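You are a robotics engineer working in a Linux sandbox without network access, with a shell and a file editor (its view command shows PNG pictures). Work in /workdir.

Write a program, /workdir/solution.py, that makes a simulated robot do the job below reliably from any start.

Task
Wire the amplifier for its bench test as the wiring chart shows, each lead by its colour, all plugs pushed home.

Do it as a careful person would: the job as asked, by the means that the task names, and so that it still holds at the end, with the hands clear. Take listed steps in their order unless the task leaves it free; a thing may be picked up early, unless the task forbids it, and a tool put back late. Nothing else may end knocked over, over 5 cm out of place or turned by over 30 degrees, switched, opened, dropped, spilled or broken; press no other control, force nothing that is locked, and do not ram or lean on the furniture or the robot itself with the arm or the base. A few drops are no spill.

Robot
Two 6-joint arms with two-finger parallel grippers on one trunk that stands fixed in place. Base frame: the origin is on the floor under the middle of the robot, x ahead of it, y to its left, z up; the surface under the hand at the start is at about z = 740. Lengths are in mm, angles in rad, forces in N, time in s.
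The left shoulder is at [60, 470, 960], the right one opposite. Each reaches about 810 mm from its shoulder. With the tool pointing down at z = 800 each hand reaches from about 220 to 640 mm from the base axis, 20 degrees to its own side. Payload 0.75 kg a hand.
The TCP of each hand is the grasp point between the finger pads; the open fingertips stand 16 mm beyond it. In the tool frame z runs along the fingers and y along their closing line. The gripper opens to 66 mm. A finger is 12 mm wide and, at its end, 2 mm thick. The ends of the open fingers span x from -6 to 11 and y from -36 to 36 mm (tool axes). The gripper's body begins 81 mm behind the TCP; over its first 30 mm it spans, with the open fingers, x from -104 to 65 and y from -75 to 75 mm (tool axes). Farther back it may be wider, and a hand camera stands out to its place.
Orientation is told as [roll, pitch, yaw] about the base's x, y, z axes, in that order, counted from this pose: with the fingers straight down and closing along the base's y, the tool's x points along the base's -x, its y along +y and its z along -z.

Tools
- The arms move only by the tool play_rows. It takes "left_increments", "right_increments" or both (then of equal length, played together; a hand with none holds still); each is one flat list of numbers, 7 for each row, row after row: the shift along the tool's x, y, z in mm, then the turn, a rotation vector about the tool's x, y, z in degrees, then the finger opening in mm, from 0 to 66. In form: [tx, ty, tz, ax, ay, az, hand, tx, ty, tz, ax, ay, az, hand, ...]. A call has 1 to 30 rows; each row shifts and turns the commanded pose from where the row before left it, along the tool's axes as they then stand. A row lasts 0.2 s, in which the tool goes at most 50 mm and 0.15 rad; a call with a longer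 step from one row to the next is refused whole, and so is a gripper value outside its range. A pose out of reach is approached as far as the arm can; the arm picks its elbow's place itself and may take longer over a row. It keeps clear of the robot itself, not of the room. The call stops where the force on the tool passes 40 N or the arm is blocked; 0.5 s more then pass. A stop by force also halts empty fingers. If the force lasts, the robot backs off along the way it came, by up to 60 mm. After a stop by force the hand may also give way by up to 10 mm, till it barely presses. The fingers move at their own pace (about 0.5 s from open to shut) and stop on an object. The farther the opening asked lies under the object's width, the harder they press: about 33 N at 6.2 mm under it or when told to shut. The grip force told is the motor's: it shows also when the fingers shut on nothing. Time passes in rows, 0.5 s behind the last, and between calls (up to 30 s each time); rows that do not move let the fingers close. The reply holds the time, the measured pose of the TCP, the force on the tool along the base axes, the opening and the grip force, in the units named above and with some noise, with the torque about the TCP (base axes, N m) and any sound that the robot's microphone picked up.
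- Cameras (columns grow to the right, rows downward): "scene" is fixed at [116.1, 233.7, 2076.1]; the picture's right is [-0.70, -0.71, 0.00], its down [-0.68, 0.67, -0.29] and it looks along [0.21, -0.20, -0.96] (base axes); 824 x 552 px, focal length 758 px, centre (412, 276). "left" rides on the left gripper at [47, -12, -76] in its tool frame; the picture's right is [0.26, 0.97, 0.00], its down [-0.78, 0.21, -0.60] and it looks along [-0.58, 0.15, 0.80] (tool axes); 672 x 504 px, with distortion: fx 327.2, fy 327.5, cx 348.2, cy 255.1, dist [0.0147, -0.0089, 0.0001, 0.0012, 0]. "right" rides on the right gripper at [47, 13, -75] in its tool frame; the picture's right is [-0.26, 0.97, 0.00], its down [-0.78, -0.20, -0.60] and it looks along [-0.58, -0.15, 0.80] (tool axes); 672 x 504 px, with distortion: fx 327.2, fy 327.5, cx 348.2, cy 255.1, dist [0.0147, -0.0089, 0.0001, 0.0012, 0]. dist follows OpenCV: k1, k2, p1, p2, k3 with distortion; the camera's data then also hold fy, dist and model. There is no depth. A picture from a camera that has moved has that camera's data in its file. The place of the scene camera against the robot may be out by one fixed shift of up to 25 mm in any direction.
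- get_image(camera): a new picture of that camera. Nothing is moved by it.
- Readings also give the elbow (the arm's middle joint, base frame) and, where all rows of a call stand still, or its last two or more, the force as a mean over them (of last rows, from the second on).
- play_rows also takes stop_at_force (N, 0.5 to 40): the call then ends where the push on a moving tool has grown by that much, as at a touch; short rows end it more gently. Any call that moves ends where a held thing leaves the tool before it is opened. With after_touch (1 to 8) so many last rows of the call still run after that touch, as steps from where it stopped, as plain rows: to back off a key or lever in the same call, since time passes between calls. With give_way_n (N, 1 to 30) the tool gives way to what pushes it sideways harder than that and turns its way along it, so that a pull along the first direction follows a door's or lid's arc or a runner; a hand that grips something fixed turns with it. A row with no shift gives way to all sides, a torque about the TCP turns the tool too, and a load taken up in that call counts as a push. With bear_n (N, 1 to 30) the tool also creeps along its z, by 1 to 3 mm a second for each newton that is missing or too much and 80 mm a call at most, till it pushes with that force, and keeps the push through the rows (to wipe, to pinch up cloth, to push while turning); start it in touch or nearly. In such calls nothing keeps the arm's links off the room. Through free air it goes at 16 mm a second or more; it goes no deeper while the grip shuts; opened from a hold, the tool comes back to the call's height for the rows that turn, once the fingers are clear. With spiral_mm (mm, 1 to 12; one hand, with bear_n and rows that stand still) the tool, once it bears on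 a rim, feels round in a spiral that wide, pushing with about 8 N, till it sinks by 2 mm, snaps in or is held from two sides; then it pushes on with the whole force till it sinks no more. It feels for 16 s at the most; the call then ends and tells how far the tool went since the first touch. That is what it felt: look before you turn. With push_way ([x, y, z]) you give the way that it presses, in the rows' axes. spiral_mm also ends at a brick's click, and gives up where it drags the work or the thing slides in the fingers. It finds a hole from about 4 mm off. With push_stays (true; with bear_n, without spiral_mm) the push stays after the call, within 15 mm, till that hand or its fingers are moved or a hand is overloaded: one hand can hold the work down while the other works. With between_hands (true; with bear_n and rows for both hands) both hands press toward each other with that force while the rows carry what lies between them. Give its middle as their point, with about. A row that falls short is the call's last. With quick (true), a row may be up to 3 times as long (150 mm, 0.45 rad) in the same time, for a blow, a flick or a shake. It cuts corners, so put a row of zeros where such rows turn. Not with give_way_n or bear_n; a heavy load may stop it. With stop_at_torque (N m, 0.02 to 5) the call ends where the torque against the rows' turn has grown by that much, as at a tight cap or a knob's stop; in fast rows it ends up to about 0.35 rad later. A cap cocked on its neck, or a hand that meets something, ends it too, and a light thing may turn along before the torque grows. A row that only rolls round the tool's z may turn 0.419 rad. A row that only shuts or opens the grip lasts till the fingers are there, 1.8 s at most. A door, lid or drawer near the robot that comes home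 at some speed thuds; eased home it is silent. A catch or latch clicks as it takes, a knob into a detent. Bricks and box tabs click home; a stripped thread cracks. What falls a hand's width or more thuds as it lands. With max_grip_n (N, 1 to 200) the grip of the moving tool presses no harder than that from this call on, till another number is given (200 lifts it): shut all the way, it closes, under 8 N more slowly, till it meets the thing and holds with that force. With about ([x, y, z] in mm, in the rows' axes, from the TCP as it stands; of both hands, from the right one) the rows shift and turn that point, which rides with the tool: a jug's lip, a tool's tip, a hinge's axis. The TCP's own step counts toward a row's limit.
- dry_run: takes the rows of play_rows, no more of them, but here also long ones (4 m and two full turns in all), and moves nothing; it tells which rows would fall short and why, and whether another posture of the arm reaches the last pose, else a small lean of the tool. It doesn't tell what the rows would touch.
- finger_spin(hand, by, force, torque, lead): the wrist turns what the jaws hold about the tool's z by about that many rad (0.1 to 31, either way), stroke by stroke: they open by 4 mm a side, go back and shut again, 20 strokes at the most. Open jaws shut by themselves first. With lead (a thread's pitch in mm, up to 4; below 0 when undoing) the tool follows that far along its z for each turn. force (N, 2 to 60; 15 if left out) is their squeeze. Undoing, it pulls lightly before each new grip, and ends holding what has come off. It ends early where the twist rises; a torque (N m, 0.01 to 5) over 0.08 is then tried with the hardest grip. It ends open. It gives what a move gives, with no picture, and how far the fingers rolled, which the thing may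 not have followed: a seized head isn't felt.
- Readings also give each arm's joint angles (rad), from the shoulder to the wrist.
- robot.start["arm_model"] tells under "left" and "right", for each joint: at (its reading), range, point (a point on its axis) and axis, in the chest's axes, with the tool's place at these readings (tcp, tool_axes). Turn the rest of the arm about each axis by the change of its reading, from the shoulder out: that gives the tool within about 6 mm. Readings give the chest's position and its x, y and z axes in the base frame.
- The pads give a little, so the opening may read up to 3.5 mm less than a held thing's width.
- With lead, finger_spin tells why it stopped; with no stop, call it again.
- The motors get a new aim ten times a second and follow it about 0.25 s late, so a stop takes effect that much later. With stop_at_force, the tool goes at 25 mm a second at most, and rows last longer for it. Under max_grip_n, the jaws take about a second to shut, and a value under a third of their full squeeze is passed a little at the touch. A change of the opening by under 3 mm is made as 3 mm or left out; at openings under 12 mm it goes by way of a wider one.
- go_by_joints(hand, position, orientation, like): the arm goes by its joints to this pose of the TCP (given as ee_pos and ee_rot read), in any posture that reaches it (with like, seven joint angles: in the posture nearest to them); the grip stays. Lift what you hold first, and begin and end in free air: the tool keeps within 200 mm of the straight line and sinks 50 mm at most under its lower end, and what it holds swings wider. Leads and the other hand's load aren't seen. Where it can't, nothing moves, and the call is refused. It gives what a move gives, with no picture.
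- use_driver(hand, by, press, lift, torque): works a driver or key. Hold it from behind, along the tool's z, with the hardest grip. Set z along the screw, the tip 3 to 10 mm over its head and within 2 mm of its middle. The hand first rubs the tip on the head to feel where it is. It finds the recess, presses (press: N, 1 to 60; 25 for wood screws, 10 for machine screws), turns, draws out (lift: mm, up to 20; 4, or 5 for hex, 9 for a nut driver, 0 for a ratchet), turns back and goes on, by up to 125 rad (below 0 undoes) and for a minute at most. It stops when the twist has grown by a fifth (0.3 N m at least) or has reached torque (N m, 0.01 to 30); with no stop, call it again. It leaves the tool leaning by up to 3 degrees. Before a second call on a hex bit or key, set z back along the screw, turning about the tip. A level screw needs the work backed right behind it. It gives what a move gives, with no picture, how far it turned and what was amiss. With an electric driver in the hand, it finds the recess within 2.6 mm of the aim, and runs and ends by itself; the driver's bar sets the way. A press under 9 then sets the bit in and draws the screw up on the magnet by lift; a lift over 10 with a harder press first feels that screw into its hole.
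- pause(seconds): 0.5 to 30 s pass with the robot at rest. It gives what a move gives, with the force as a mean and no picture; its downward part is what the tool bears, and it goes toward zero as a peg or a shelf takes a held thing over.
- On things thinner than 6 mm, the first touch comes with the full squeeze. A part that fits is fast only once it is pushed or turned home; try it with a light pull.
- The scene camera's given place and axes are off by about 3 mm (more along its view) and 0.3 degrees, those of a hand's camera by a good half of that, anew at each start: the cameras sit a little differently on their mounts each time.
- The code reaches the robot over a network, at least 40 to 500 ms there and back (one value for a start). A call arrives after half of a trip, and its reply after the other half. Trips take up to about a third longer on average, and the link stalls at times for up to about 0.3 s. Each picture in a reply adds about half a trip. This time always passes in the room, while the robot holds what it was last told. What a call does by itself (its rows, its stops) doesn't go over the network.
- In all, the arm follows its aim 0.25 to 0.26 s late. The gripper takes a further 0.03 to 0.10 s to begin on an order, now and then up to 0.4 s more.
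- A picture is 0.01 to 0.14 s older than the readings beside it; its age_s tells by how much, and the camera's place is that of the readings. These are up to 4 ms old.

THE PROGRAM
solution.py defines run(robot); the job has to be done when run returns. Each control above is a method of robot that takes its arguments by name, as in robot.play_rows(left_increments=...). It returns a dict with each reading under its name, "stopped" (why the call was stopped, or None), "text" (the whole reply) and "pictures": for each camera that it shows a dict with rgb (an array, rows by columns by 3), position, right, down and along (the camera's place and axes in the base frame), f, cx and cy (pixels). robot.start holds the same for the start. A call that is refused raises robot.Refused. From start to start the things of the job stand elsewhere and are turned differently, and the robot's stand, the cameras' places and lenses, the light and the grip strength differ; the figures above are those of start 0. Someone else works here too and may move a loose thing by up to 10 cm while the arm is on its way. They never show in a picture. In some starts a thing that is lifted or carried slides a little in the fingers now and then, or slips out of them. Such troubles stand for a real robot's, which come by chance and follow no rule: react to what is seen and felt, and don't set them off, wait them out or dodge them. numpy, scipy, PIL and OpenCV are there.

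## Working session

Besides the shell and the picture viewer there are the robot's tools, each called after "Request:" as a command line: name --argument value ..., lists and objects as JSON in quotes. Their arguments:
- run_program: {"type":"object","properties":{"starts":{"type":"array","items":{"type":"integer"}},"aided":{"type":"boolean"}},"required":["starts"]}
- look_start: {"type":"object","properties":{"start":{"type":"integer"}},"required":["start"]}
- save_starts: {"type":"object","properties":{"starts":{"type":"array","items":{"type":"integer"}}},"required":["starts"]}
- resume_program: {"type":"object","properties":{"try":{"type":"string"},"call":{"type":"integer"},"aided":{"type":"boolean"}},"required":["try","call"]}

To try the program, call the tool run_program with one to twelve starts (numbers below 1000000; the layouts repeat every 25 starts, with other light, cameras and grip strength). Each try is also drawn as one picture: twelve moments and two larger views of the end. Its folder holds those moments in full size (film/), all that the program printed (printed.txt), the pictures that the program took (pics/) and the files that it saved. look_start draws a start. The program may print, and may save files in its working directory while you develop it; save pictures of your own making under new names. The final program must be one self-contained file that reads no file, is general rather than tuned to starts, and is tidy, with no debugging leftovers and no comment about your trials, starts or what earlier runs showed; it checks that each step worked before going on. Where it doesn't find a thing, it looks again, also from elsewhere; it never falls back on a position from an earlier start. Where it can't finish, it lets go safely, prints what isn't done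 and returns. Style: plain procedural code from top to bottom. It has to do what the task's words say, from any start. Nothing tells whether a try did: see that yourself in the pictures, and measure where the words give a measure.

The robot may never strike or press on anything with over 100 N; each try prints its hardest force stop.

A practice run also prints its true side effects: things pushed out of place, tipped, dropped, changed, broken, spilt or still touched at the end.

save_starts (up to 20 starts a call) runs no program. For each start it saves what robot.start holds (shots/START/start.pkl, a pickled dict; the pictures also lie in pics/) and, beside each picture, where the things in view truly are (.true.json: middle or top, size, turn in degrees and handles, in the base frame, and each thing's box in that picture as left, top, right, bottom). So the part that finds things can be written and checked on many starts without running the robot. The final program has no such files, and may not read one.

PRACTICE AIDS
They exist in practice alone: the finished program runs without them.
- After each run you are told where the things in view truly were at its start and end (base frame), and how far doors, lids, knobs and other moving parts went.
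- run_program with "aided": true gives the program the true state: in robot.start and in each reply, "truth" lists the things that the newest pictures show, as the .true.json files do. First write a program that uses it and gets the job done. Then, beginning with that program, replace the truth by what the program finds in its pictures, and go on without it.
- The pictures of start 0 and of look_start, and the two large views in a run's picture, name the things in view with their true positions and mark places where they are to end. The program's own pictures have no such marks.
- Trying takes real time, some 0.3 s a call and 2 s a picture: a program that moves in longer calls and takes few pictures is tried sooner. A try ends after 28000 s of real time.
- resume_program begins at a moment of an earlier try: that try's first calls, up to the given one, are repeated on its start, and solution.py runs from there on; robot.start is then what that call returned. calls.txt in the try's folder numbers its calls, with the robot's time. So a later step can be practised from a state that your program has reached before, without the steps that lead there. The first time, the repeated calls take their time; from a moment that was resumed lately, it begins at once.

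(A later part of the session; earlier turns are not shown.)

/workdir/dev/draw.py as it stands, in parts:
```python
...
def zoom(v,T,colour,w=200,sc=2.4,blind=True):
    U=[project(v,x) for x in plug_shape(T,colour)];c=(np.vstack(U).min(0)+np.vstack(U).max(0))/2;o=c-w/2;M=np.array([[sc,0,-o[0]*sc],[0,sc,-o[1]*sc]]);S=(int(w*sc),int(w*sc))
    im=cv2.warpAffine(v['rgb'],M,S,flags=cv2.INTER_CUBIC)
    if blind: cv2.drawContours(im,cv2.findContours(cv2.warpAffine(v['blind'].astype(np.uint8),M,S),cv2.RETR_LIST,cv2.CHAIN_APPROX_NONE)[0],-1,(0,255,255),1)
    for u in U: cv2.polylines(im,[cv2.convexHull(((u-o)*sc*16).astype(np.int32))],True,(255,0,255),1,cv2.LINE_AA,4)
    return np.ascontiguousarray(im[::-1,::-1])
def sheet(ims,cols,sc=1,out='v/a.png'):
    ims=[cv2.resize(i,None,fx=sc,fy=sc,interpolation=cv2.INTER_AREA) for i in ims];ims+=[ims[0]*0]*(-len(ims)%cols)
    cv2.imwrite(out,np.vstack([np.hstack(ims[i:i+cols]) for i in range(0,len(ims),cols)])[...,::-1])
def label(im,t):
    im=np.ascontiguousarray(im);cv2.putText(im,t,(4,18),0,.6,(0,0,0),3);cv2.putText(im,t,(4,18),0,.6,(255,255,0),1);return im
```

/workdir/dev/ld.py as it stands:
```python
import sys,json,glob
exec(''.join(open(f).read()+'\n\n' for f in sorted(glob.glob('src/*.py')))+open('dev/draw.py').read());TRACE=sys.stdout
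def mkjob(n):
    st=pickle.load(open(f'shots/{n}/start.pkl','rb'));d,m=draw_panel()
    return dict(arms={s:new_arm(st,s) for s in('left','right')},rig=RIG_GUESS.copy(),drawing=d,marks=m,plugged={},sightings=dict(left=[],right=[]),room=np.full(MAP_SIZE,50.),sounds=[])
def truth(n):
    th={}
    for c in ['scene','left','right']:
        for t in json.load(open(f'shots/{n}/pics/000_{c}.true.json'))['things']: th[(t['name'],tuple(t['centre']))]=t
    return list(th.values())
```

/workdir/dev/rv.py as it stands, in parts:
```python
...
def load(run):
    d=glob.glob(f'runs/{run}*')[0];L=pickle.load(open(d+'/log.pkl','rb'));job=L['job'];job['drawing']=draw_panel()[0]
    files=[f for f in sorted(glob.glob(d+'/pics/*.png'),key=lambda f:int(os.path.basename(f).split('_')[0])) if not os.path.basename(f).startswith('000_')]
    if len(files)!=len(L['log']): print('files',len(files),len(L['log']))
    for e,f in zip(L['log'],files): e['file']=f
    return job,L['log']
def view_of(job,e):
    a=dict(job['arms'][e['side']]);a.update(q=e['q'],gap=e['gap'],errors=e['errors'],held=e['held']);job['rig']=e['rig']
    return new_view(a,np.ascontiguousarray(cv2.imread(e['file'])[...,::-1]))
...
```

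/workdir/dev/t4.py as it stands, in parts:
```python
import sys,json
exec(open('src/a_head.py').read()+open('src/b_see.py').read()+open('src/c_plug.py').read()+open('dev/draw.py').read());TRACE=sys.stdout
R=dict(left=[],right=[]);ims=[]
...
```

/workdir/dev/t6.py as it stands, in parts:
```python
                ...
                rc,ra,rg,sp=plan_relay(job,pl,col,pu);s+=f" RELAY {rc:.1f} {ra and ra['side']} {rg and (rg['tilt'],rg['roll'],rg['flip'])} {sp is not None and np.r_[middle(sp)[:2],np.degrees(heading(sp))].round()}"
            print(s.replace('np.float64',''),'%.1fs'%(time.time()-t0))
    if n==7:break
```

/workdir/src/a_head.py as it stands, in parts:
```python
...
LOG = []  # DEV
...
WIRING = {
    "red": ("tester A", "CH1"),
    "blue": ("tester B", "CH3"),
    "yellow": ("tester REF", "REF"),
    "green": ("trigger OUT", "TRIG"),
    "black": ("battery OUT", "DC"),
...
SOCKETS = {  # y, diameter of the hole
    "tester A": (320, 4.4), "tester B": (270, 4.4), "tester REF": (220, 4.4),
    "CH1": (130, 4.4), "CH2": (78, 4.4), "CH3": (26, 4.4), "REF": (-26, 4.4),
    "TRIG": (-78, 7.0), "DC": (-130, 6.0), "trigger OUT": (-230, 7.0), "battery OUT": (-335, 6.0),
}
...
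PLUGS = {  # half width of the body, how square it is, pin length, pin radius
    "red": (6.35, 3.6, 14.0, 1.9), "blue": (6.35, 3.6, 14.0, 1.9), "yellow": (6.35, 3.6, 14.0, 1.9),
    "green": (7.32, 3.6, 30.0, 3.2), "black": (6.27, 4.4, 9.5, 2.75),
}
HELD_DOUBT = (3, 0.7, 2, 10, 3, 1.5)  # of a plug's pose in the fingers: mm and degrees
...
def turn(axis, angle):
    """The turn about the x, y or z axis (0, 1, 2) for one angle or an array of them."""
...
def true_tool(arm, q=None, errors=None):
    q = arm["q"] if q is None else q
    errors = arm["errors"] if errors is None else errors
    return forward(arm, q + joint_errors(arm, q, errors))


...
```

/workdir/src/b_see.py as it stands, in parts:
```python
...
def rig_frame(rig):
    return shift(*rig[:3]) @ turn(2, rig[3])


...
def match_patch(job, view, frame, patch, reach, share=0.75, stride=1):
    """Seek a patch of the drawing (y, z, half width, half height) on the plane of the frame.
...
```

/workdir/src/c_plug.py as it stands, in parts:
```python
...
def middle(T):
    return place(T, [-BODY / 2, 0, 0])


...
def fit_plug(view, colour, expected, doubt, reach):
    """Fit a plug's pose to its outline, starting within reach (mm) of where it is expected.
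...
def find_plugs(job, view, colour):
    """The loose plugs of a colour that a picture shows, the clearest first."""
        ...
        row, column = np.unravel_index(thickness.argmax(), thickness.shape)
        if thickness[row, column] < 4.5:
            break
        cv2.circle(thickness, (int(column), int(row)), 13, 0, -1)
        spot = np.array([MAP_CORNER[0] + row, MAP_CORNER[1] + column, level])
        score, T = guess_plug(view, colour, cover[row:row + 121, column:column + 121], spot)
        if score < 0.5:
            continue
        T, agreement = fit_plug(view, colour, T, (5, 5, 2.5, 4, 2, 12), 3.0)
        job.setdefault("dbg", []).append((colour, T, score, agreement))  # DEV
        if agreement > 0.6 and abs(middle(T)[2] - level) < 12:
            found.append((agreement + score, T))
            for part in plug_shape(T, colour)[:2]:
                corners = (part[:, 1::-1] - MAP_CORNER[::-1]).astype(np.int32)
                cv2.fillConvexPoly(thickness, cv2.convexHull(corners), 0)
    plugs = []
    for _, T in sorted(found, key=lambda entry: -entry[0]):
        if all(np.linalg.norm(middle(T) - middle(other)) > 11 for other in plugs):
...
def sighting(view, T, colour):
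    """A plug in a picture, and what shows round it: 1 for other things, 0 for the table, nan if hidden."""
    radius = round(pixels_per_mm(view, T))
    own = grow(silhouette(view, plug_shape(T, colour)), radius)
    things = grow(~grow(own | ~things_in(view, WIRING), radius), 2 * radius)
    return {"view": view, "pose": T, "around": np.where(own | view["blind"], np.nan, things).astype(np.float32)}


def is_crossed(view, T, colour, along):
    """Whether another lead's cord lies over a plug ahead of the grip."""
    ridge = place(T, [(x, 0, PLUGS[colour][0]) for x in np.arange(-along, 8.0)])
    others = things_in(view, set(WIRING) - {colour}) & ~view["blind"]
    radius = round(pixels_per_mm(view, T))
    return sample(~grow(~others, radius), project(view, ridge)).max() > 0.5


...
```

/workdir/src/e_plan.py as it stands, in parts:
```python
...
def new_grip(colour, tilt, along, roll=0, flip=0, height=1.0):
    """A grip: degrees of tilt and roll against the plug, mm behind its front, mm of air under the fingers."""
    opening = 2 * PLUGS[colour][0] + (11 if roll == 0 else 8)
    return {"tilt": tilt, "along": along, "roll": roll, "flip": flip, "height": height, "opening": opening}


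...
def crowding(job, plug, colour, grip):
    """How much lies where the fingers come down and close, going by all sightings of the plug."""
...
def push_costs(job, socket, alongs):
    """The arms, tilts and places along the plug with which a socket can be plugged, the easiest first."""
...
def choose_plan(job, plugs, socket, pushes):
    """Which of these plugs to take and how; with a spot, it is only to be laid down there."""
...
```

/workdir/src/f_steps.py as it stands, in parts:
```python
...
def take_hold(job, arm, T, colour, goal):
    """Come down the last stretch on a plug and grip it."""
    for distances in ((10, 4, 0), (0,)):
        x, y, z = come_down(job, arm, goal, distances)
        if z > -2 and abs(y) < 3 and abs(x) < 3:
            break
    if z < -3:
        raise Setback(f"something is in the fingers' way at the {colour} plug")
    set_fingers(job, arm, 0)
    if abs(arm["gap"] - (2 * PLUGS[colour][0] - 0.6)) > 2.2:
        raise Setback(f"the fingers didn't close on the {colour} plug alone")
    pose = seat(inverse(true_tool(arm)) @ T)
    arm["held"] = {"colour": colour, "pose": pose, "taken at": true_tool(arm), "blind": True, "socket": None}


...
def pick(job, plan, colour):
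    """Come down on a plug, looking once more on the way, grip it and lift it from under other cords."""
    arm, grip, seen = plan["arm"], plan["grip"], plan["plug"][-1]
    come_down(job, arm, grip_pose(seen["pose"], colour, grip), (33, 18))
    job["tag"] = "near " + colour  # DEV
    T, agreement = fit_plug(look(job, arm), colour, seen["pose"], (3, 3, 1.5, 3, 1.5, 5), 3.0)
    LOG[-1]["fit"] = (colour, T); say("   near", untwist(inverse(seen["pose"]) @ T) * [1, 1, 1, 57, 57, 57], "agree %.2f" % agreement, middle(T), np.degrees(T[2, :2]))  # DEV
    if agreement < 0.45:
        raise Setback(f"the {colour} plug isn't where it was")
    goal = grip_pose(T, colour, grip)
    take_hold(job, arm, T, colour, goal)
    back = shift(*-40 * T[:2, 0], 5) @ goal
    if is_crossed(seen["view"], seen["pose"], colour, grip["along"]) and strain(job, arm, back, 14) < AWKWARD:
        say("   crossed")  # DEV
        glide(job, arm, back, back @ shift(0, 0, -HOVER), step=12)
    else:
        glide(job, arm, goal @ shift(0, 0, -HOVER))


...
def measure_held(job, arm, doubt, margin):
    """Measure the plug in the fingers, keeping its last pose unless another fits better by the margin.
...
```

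```bash
cd /workdir && cat > dev/t8.py <<'E'
exec(open('dev/rv.py').read().split("if __name__")[0])
run=sys.argv[1];job,G=load(run);job['plugged']=set();ims=[];H=None
for i,e in enumerate(G):
    t=e['tag'] or ''
    if not t.startswith(('held','close')): continue
    v=view_of(job,e);arm=v['arm']
    if t.startswith('held'): H=dict(e['held'],pose=e['held'].get('seated',e['held']['pose']),blind=True)
    arm['held']=H;LOG.append({})
    look=lambda job,arm:v
    t0=time.time();print(i,t,end='')
    vv,ag=measure_held(job,arm,*((HELD_DOUBT,.08) if t.startswith('held') else (np.full(6,.15),.15)))
    if t.startswith('close'):
        y=SOCKETS[t[6:]][0];lk,f=match_patch(job,vv,rig_frame(job['rig']),(y,0,6,6),4,share=.6);print('      socket',lk,f if f is None else f-[0,y,0],'%.1fs'%(time.time()-t0))
    vv['blind']=H['blind'];ims.append(label(zoom(vv,true_tool(arm)@H['pose'],H['colour'],220,300/220),f'{i} {t}'))
sheet(ims,6)
E
python3 dev/t8.py 012
```

```text
25 held red   held [ 0.7  0.   0.5  3.3 -0.4 -0.2] agree 0.83 first 0.83
27 close tester A   held [-0.1  0.  -0.1 -0.   0.1 -0.2] agree 0.81 first 0.81
      socket 0.8806224 [ 0.   0.4 -0. ] 0.0s
32 held red   held [-0.6  0.2  0.5  3.  -1.1  0.4] agree 0.95 first 0.95
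34 close CH1   held [-0.   0.  -0.  -0.   0.  -0.2] agree 0.98 first 0.98
      socket 0.98451746 [ 0.  -0.1  0.1] 0.0s
42 held green   held [ 0.7  0.1 -0.5 -0.8 -0.6  0.6] agree 0.79 first 0.79
44 close trigger OUT   held [-0.1 -0.   0.   0.  -0.1  0. ] agree 0.77 first 0.77
      socket 0.9567953 [ 0.  -0.2  0.3] 0.4s
49 held green   held [ 0.5 -0.1  0.  -2.6 -0.7  0.1] agree 0.84 first 0.84
51 close TRIG   held [-0.2 -0.   0.1 -0.  -0.   0.2] agree 0.83 first 0.83
      socket 0.98342174 [ 0.  -0.2 -0.3] 0.0s
59 held blue   held [  2.2   0.2  -1.3 -12.4   1.    1.9] agree 1.00 first 1.00
61 close tester B   held [-0.9  0.6 -4.8  0.2 12.1  1. ] agree 1.00 first 0.31
      socket 0.86726487 [ 0.   0.2 -0.1] 0.1s
64 close tester B   held [-0.  0.  0.  0. -0.  0.] agree 1.00 first 1.00
      socket 0.82615894 [0.  0.2 0.2] 0.0s
67 close tester B   held [-0.   0.1  0.1  0.  -0.3  0.3] agree 0.92 first 0.92
      socket 0.8792929 [ 0.  0. -0.] 0.0s
70 close tester B   held [-0.1  0.9 -1.5  2.   3.3  2. ] agree 1.00 first 0.78
      socket 0.94576186 [ 0.   0.1 -0.3] 0.1s
74 held blue   held [  2.8   0.3  -1.4 -40.3  -2.   -0.6] agree 0.95 first 0.43
76 close tester B   held [-0.  0.  0.  0. -0.  0.] agree 1.00 first 1.00
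      socket 0.8559356 [ 0.  -0.1  0.2] 0.0s
84 held blue   held [ 2.1  0.2 -2.4  6.6 -1.4  0.6] agree 0.88 first 0.88
86 close CH3   held [-0.  -0.   0.1  0.  -0.1 -0.1] agree 0.88 first 0.88
      socket 0.987106 [ 0.  -0.2 -0.6] 0.0s
91 held black   held [-1.2 -0.1 -0.1 -8.7  1.  -0.4] agree 0.80 first 0.80
93 close battery OUT   held [-0.  -0.1  0.  -0.  -0.   0. ] agree 0.66 first 0.66
      socket 0.79616994 [0.  0.4 0.1] 0.4s
96 close battery OUT   held [-0.3  0.2 -0.2  0.  -0.1 -0.2] agree 0.66 first 0.66
      socket 0.7849767 [0.  0.7 0.2] 0.4s
101 held black   held [  0.5  -0.3   2.3 -20.6  -0.9  -0.9] agree 0.76 first 0.76
103 close DC   held [-0.1 -0.  -0.1 -0.  -0.   0.2] agree 0.73 first 0.73
      socket 0.981843 [ 0.  -0.1 -0.1] 0.4s
108 held yellow   held [ 0.8  0.2  0.1 -1.6 -0.6 -0.1] agree 1.00 first 1.00
110 close tester REF   held [-0.1  0.  -0.   0.   0.  -0.1] agree 1.00 first 1.00
      socket 0.87295634 [ 0.  -0.1 -0.3] 0.0s
115 held yellow   held [ 0.7 -0.3 -0.8  2.7 -0.5 -0.2] agree 0.88 first 0.88
117 close REF   held [-0.  -0.   0.   0.  -0.1 -0.2] agree 0.87 first 0.87
      socket 0.9823402 [ 0.  -0.1  0. ] 0.0s
```

View /workdir/v/a.png

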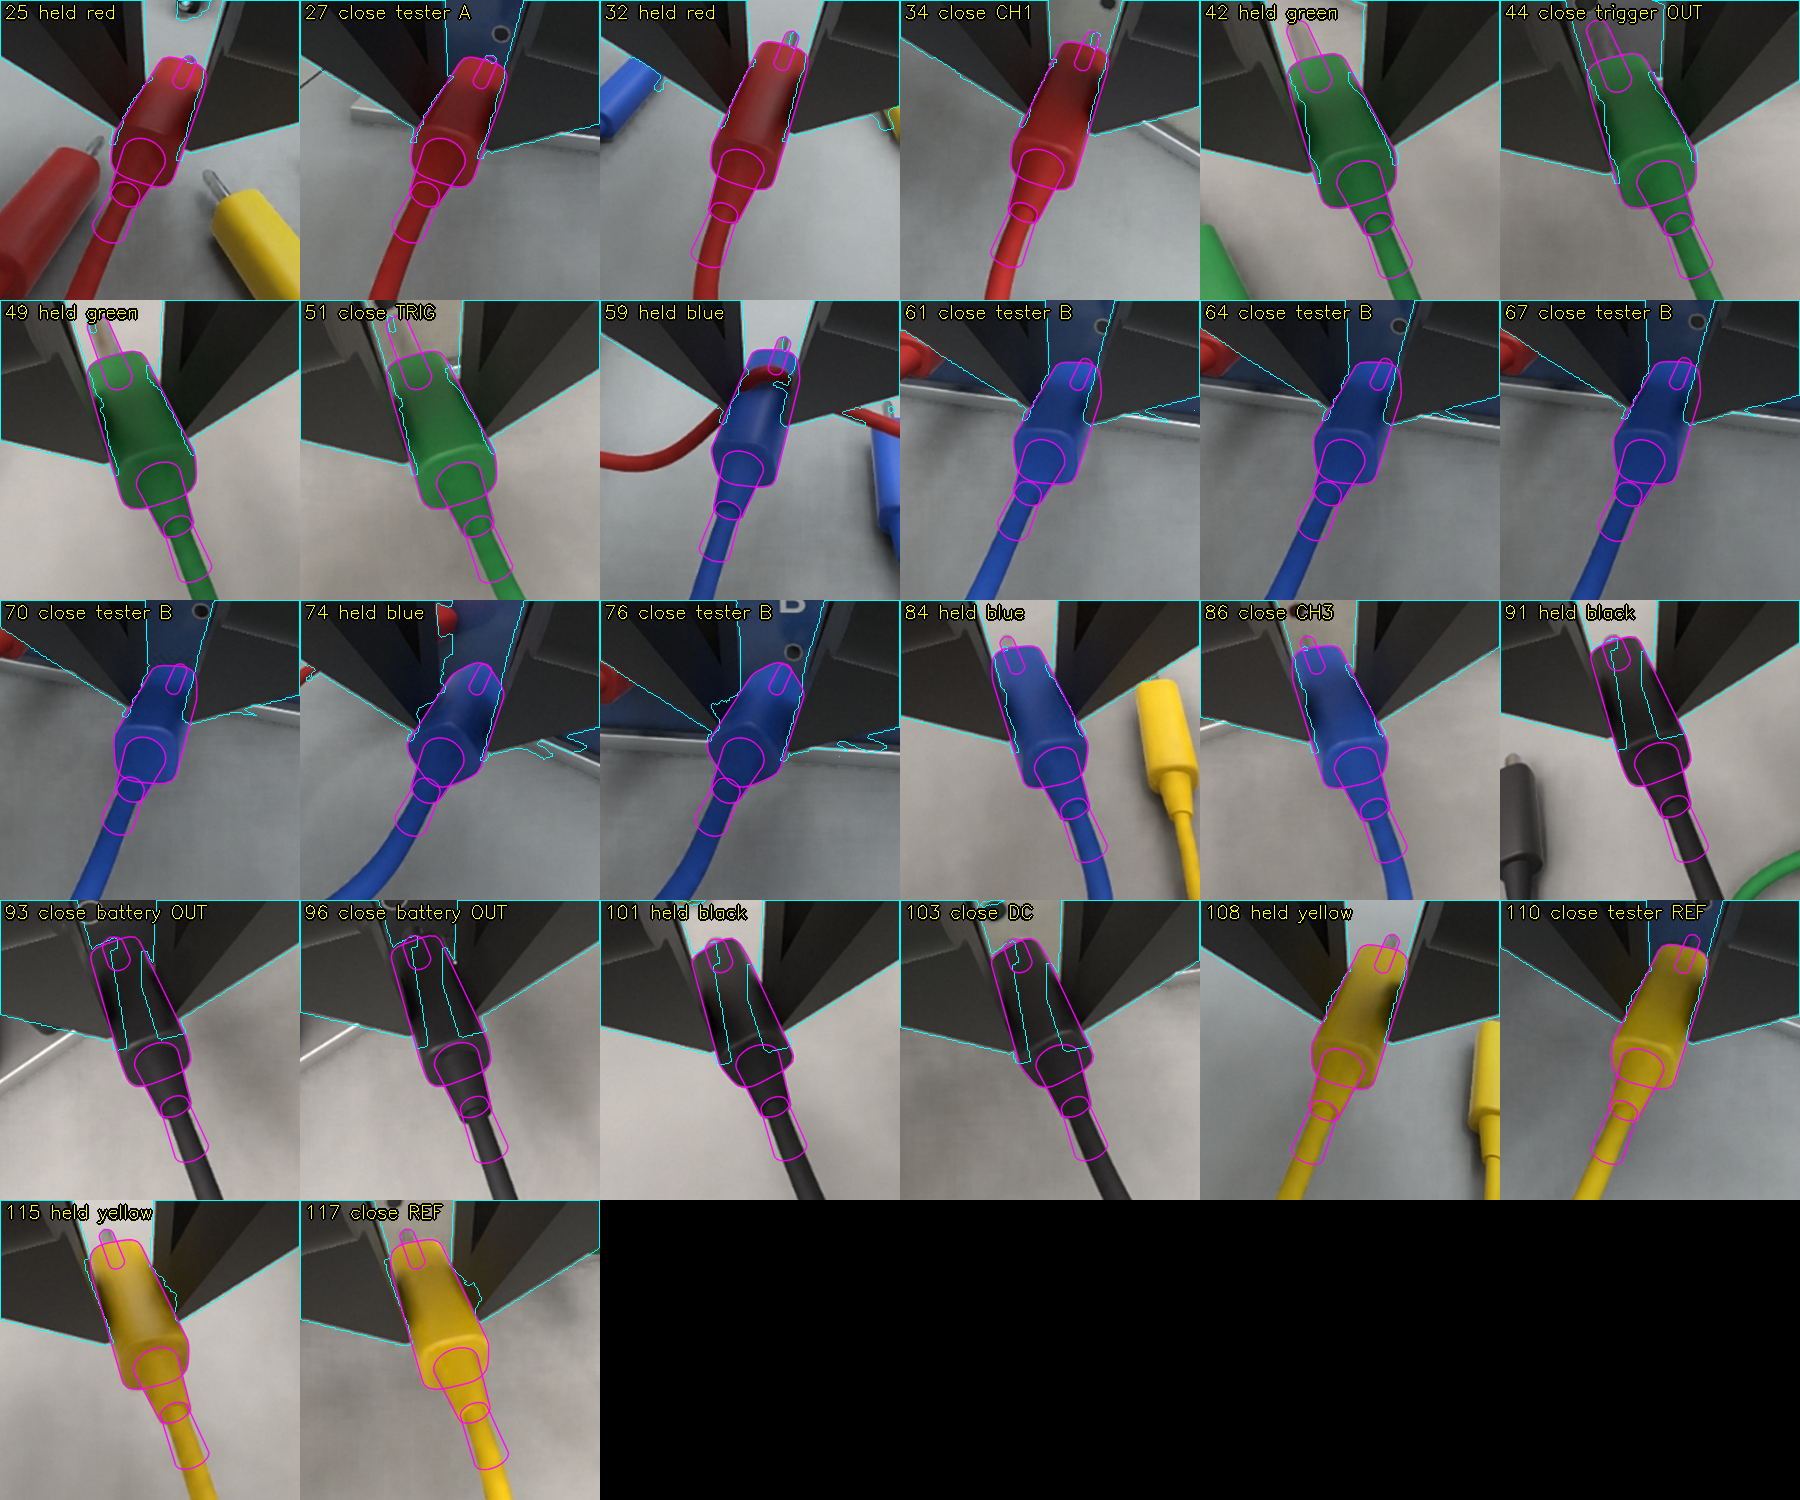

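```bash
cd /workdir && python3 - <<'E'
def sub(f,a,b):
    s=open(f).read();assert s.count(a)==1,(f,a);open(f,'w').write(s.replace(a,b))
sub('src/f_steps.py','''    if abs(arm["gap"] - (2 * PLUGS[colour][0] - 0.6)) > 2.2:''','''    if not 0.8 < arm["gap"] / (2 * PLUGS[colour][0]) < 1.16:''')
sub('src/c_plug.py','''        T, agreement = fit_plug(view, colour, T, (5, 5, 2.5, 4, 2, 12), 3.0)
''','''        T, agreement = fit_plug(view, colour, T, (5, 5, 2.5, 8, 2.5, 12), 3.0)
        for roll in (-0.5, 0.5) if agreement < 0.9 else ():
            rolled, likeness = fit_plug(view, colour, T @ turn(0, roll), (3, 3, 2.5, 15, 4, 5), 2.0)
            T, agreement = (rolled, likeness) if likeness > agreement + 0.08 else (T, agreement)
''')
sub('src/f_steps.py','(3, 3, 1.5, 3, 1.5, 5), 3.0)','(3, 3, 1.5, 6, 2, 5), 3.0)')
E
cat > dev/t9.py <<'E'
exec(open('dev/rv.py').read().split("if __name__")[0])
run=sys.argv[1];job,G=load(run);job.update({'plugged':set(),'failed grips':[],'relays':[]});ims=[]
socks=[l.split(' ',3)[3] for l in open(glob.glob(f'runs/{run}*')[0]+'/trace.txt') if l.startswith('== direct')]
for i,e in enumerate(G):
    t=e['tag'] or ''
    if t.startswith('home'): job['plugged'].add(t[5:])
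    if not t.startswith('hover') or 'fit' not in e: continue
    col=t[6:];sock=[s for s in WIRING[col] if s not in job['plugged']][0];plug=[]
    for ee in (G[i-1],e):
        v=view_of(job,ee);t0=time.time();P=find_plugs(job,v,col)
        P=[T for T in P if np.linalg.norm(middle(T)-middle(e['fit'][1]))<15]
        if P: plug.append(sighting(v,P[0],col))
    T=plug[-1]['pose'];print(i,t,sock,len(plug),'z %.1f roll %.0f pitch %.0f'%(middle(T)[2],np.degrees(np.arcsin(T[2,1])),np.degrees(np.arcsin(T[2,0]))),'crossed',is_crossed(v,T,col,16),
      [(a,*['%.1f'%crowding(job,p,col,new_grip(col,20,a)) for p in (plug[:1],plug[1:],plug)]) for a in (12,16,20,24)])
    t0=time.time();pu=push_costs(job,sock,(16,12,20,24));t1=time.time();choose_plan(job,[plug],sock,pu);print('      %.1f %.1fs'%(t1-t0,time.time()-t1))
    a=plug[-1]['around'];vv=dict(v,blind=a==1);ims.append(label(zoom(vv,T,col,220,300/220),f'{i} {t}'))
sheet(ims,6)
E
python3 dev/t9.py 012 | sed 's/np.float64//g'
```

```text
17 hover red tester A 2 z 746.7 roll 0 pitch 1 crossed False [(12, '0.0', '0.0', '0.0'), (16, '0.0', '0.0', '0.0'), (20, '0.0', '0.0', '0.0'), (24, '0.0', '0.0', '0.0')]
== direct red tester A inf False
== relay 3.04 ('right', {'tilt': 10, 'along': 16, 'roll': -12, 'flip': 1, 'height': 1.0, 'opening': 20.7}, array([ 360. ,  -30. ,  746.7, -107.9]), 'crowd 0.00')
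      0.2 0.7s
20 hover red tester A 2 z 746.4 roll -0 pitch 1 crossed True [(12, '0.0', '0.0', '0.0'), (16, '0.0', '0.0', '0.0'), (20, '0.0', '0.0', '0.0'), (24, '0.0', '0.0', '0.0')]
== direct red tester A inf False
== relay 3.90 ('right', {'tilt': 10, 'along': 16, 'roll': -22, 'flip': 1, 'height': 1.0, 'opening': 20.7}, array([360. , -30. , 746.4, -99.7]), 'crowd 0.00')
      0.2 0.8s
23 hover red tester A 2 z 745.4 roll 1 pitch -1 crossed False [(12, '0.0', '0.0', '0.0'), (16, '0.0', '0.0', '0.0'), (20, '0.0', '0.0', '0.0'), (24, '0.0', '0.0', '0.0')]
== direct red tester A 1.52 ('left', {'tilt': 30, 'along': 20, 'roll': 0, 'flip': 0, 'height': 1.0, 'opening': 23.7}, 'crowd 0.00')
      0.2 0.0s
30 hover red CH1 2 z 746.3 roll 1 pitch -1 crossed False [(12, '0.0', '0.0', '0.0'), (16, '0.0', '0.0', '0.0'), (20, '0.0', '0.0', '0.0'), (24, '0.0', '0.0', '0.0')]
== direct red CH1 1.50 ('left', {'tilt': 20, 'along': 16, 'roll': 0, 'flip': 0, 'height': 1.0, 'opening': 23.7}, 'crowd 0.00')
      0.2 0.0s
37 hover green trigger OUT 2 z 747.1 roll -0 pitch 0 crossed False [(12, '0.0', '0.0', '0.0'), (16, '0.0', '0.0', '0.0'), (20, '0.0', '0.0', '0.0'), (24, '0.0', '0.0', '0.0')]
== direct green trigger OUT inf False
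== relay 2.46 ('right', {'tilt': -10, 'along': 16, 'roll': -12, 'flip': 0, 'height': 1.0, 'opening': 22.64}, array([ 420. , -180. ,  747.1,   93.1]), 'crowd 0.00')
      0.2 0.5s
40 hover green trigger OUT 2 z 748.3 roll -1 pitch -1 crossed False [(12, '0.0', '0.0', '0.0'), (16, '0.0', '0.0', '0.0'), (20, '0.0', '0.0', '0.0'), (24, '0.0', '0.0', '0.0')]
== direct green trigger OUT 0.89 ('right', {'tilt': 20, 'along': 16, 'roll': 0, 'flip': 0, 'height': 1.0, 'opening': 25.64}, 'crowd 0.00')
      0.2 0.0s
47 hover green TRIG 2 z 748.5 roll -1 pitch -1 crossed False [(12, '0.0', '0.0', '0.0'), (16, '0.0', '0.0', '0.0'), (20, '0.0', '0.0', '0.0'), (24, '0.0', '0.0', '0.0')]
== direct green TRIG 0.72 ('right', {'tilt': 20, 'along': 16, 'roll': 0, 'flip': 0, 'height': 1.0, 'opening': 25.64}, 'crowd 0.00')
      0.2 0.0s
54 hover blue tester B 2 z 744.2 roll -3 pitch -3 crossed True [(12, '4.9', '0.0', '2.1'), (16, '5.1', '0.0', '2.2'), (20, '4.4', '0.0', '1.7'), (24, '1.7', '0.0', '0.5')]
== direct blue tester B 2.86 ('left', {'tilt': 25, 'along': 24, 'roll': 10, 'flip': 0, 'height': 1.0, 'opening': 20.7}, 'crowd 0.22')
      0.2 0.1s
57 hover blue tester B 2 z 746.6 roll 1 pitch -0 crossed True [(12, '4.4', '4.6', '3.8'), (16, '4.9', '4.0', '3.6'), (20, '4.7', '3.1', '3.4'), (24, '4.0', '1.2', '2.1')]
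== direct blue tester B 5.43 ('left', {'tilt': 35, 'along': 24, 'roll': 10, 'flip': 0, 'height': 1.0, 'opening': 20.7}, 'crowd 1.77')
== relay 4.92 ('right', {'tilt': 20, 'along': 8, 'roll': -12, 'flip': 1, 'height': 4.5, 'opening': 20.7}, array([390. , -30. , 746.6, -66.3]), 'crowd 0.33')
      0.2 1.3s
72 hover blue tester B 2 z 749.3 roll -44 pitch 0 crossed True [(12, '0.0', '0.3', '0.1'), (16, '0.0', '0.0', '0.0'), (20, '0.0', '0.0', '0.0'), (24, '0.0', '0.0', '0.0')]
== direct blue tester B 1.24 ('left', {'tilt': 25, 'along': 16, 'roll': 0, 'flip': 0, 'height': 1.0, 'opening': 23.7}, 'crowd 0.00')
      0.2 0.0s
79 hover blue CH3 2 z 747.3 roll 1 pitch -2 crossed False [(12, '0.0', '0.0', '0.0'), (16, '0.0', '0.0', '0.0'), (20, '0.0', '0.0', '0.0'), (24, '0.0', '0.0', '0.0')]
== direct blue CH3 5.78 ('left', {'tilt': 25, 'along': 24, 'roll': 0, 'flip': 0, 'height': 1.0, 'opening': 23.7}, 'crowd 0.00')
== relay 3.19 ('left', {'tilt': 10, 'along': 16, 'roll': 0, 'flip': 0, 'height': 1.0, 'opening': 23.7}, array([330. , -30. , 747.3, -50.3]), 'crowd 0.00')
      0.2 1.3s
82 hover blue CH3 2 z 747.7 roll -67 pitch -1 crossed False [(12, '0.0', '0.0', '0.0'), (16, '0.0', '0.0', '0.0'), (20, '0.0', '0.0', '0.0'), (24, '0.0', '0.0', '0.0')]
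== direct blue CH3 1.81 ('right', {'tilt': 20, 'along': 16, 'roll': 0, 'flip': 0, 'height': 1.0, 'opening': 23.7}, 'crowd 0.00')
      0.2 0.0s
89 hover black battery OUT 2 z 747.2 roll -1 pitch -1 crossed False [(12, '0.0', '0.0', '0.0'), (16, '0.0', '0.0', '0.0'), (20, '0.0', '0.0', '0.0'), (24, '0.0', '0.0', '0.0')]
== direct black battery OUT 1.32 ('right', {'tilt': 15, 'along': 20, 'roll': 0, 'flip': 0, 'height': 1.0, 'opening': 23.54}, 'crowd 0.00')
      0.2 0.0s
99 hover black DC 2 z 747.1 roll 1 pitch -1 crossed False [(12, '0.0', '0.0', '0.0'), (16, '0.0', '0.0', '0.0'), (20, '0.0', '0.0', '0.0'), (24, '0.0', '0.0', '0.0')]
== direct black DC 1.25 ('right', {'tilt': 20, 'along': 16, 'roll': 0, 'flip': 0, 'height': 1.0, 'opening': 23.54}, 'crowd 0.00')
      0.2 0.0s
106 hover yellow tester REF 2 z 746.1 roll 3 pitch -1 crossed False [(12, '0.0', '0.0', '0.0'), (16, '0.0', '0.0', '0.0'), (20, '0.0', '0.0', '0.0'), (24, '0.0', '0.0', '0.0')]
== direct yellow tester REF 1.10 ('left', {'tilt': 20, 'along': 16, 'roll': 0, 'flip': 0, 'height': 1.0, 'opening': 23.7}, 'crowd 0.00')
      0.2 0.0s
113 hover yellow REF 2 z 746.8 roll -1 pitch -0 crossed False [(12, '0.0', '3.3', '1.8'), (16, '0.0', '4.1', '2.6'), (20, '0.0', '4.2', '2.6'), (24, '0.0', '3.9', '2.5')]
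== direct yellow REF 3.67 ('right', {'tilt': 20, 'along': 16, 'roll': 10, 'flip': 0, 'height': 1.0, 'opening': 20.7}, 'crowd 1.61')
== relay 3.31 ('right', {'tilt': -10, 'along': 8, 'roll': 12, 'flip': 0, 'height': 1.0, 'opening': 20.7}, array([360. , -90. , 746.8, -44.9]), 'crowd 0.52')
      0.2 1.4s
```

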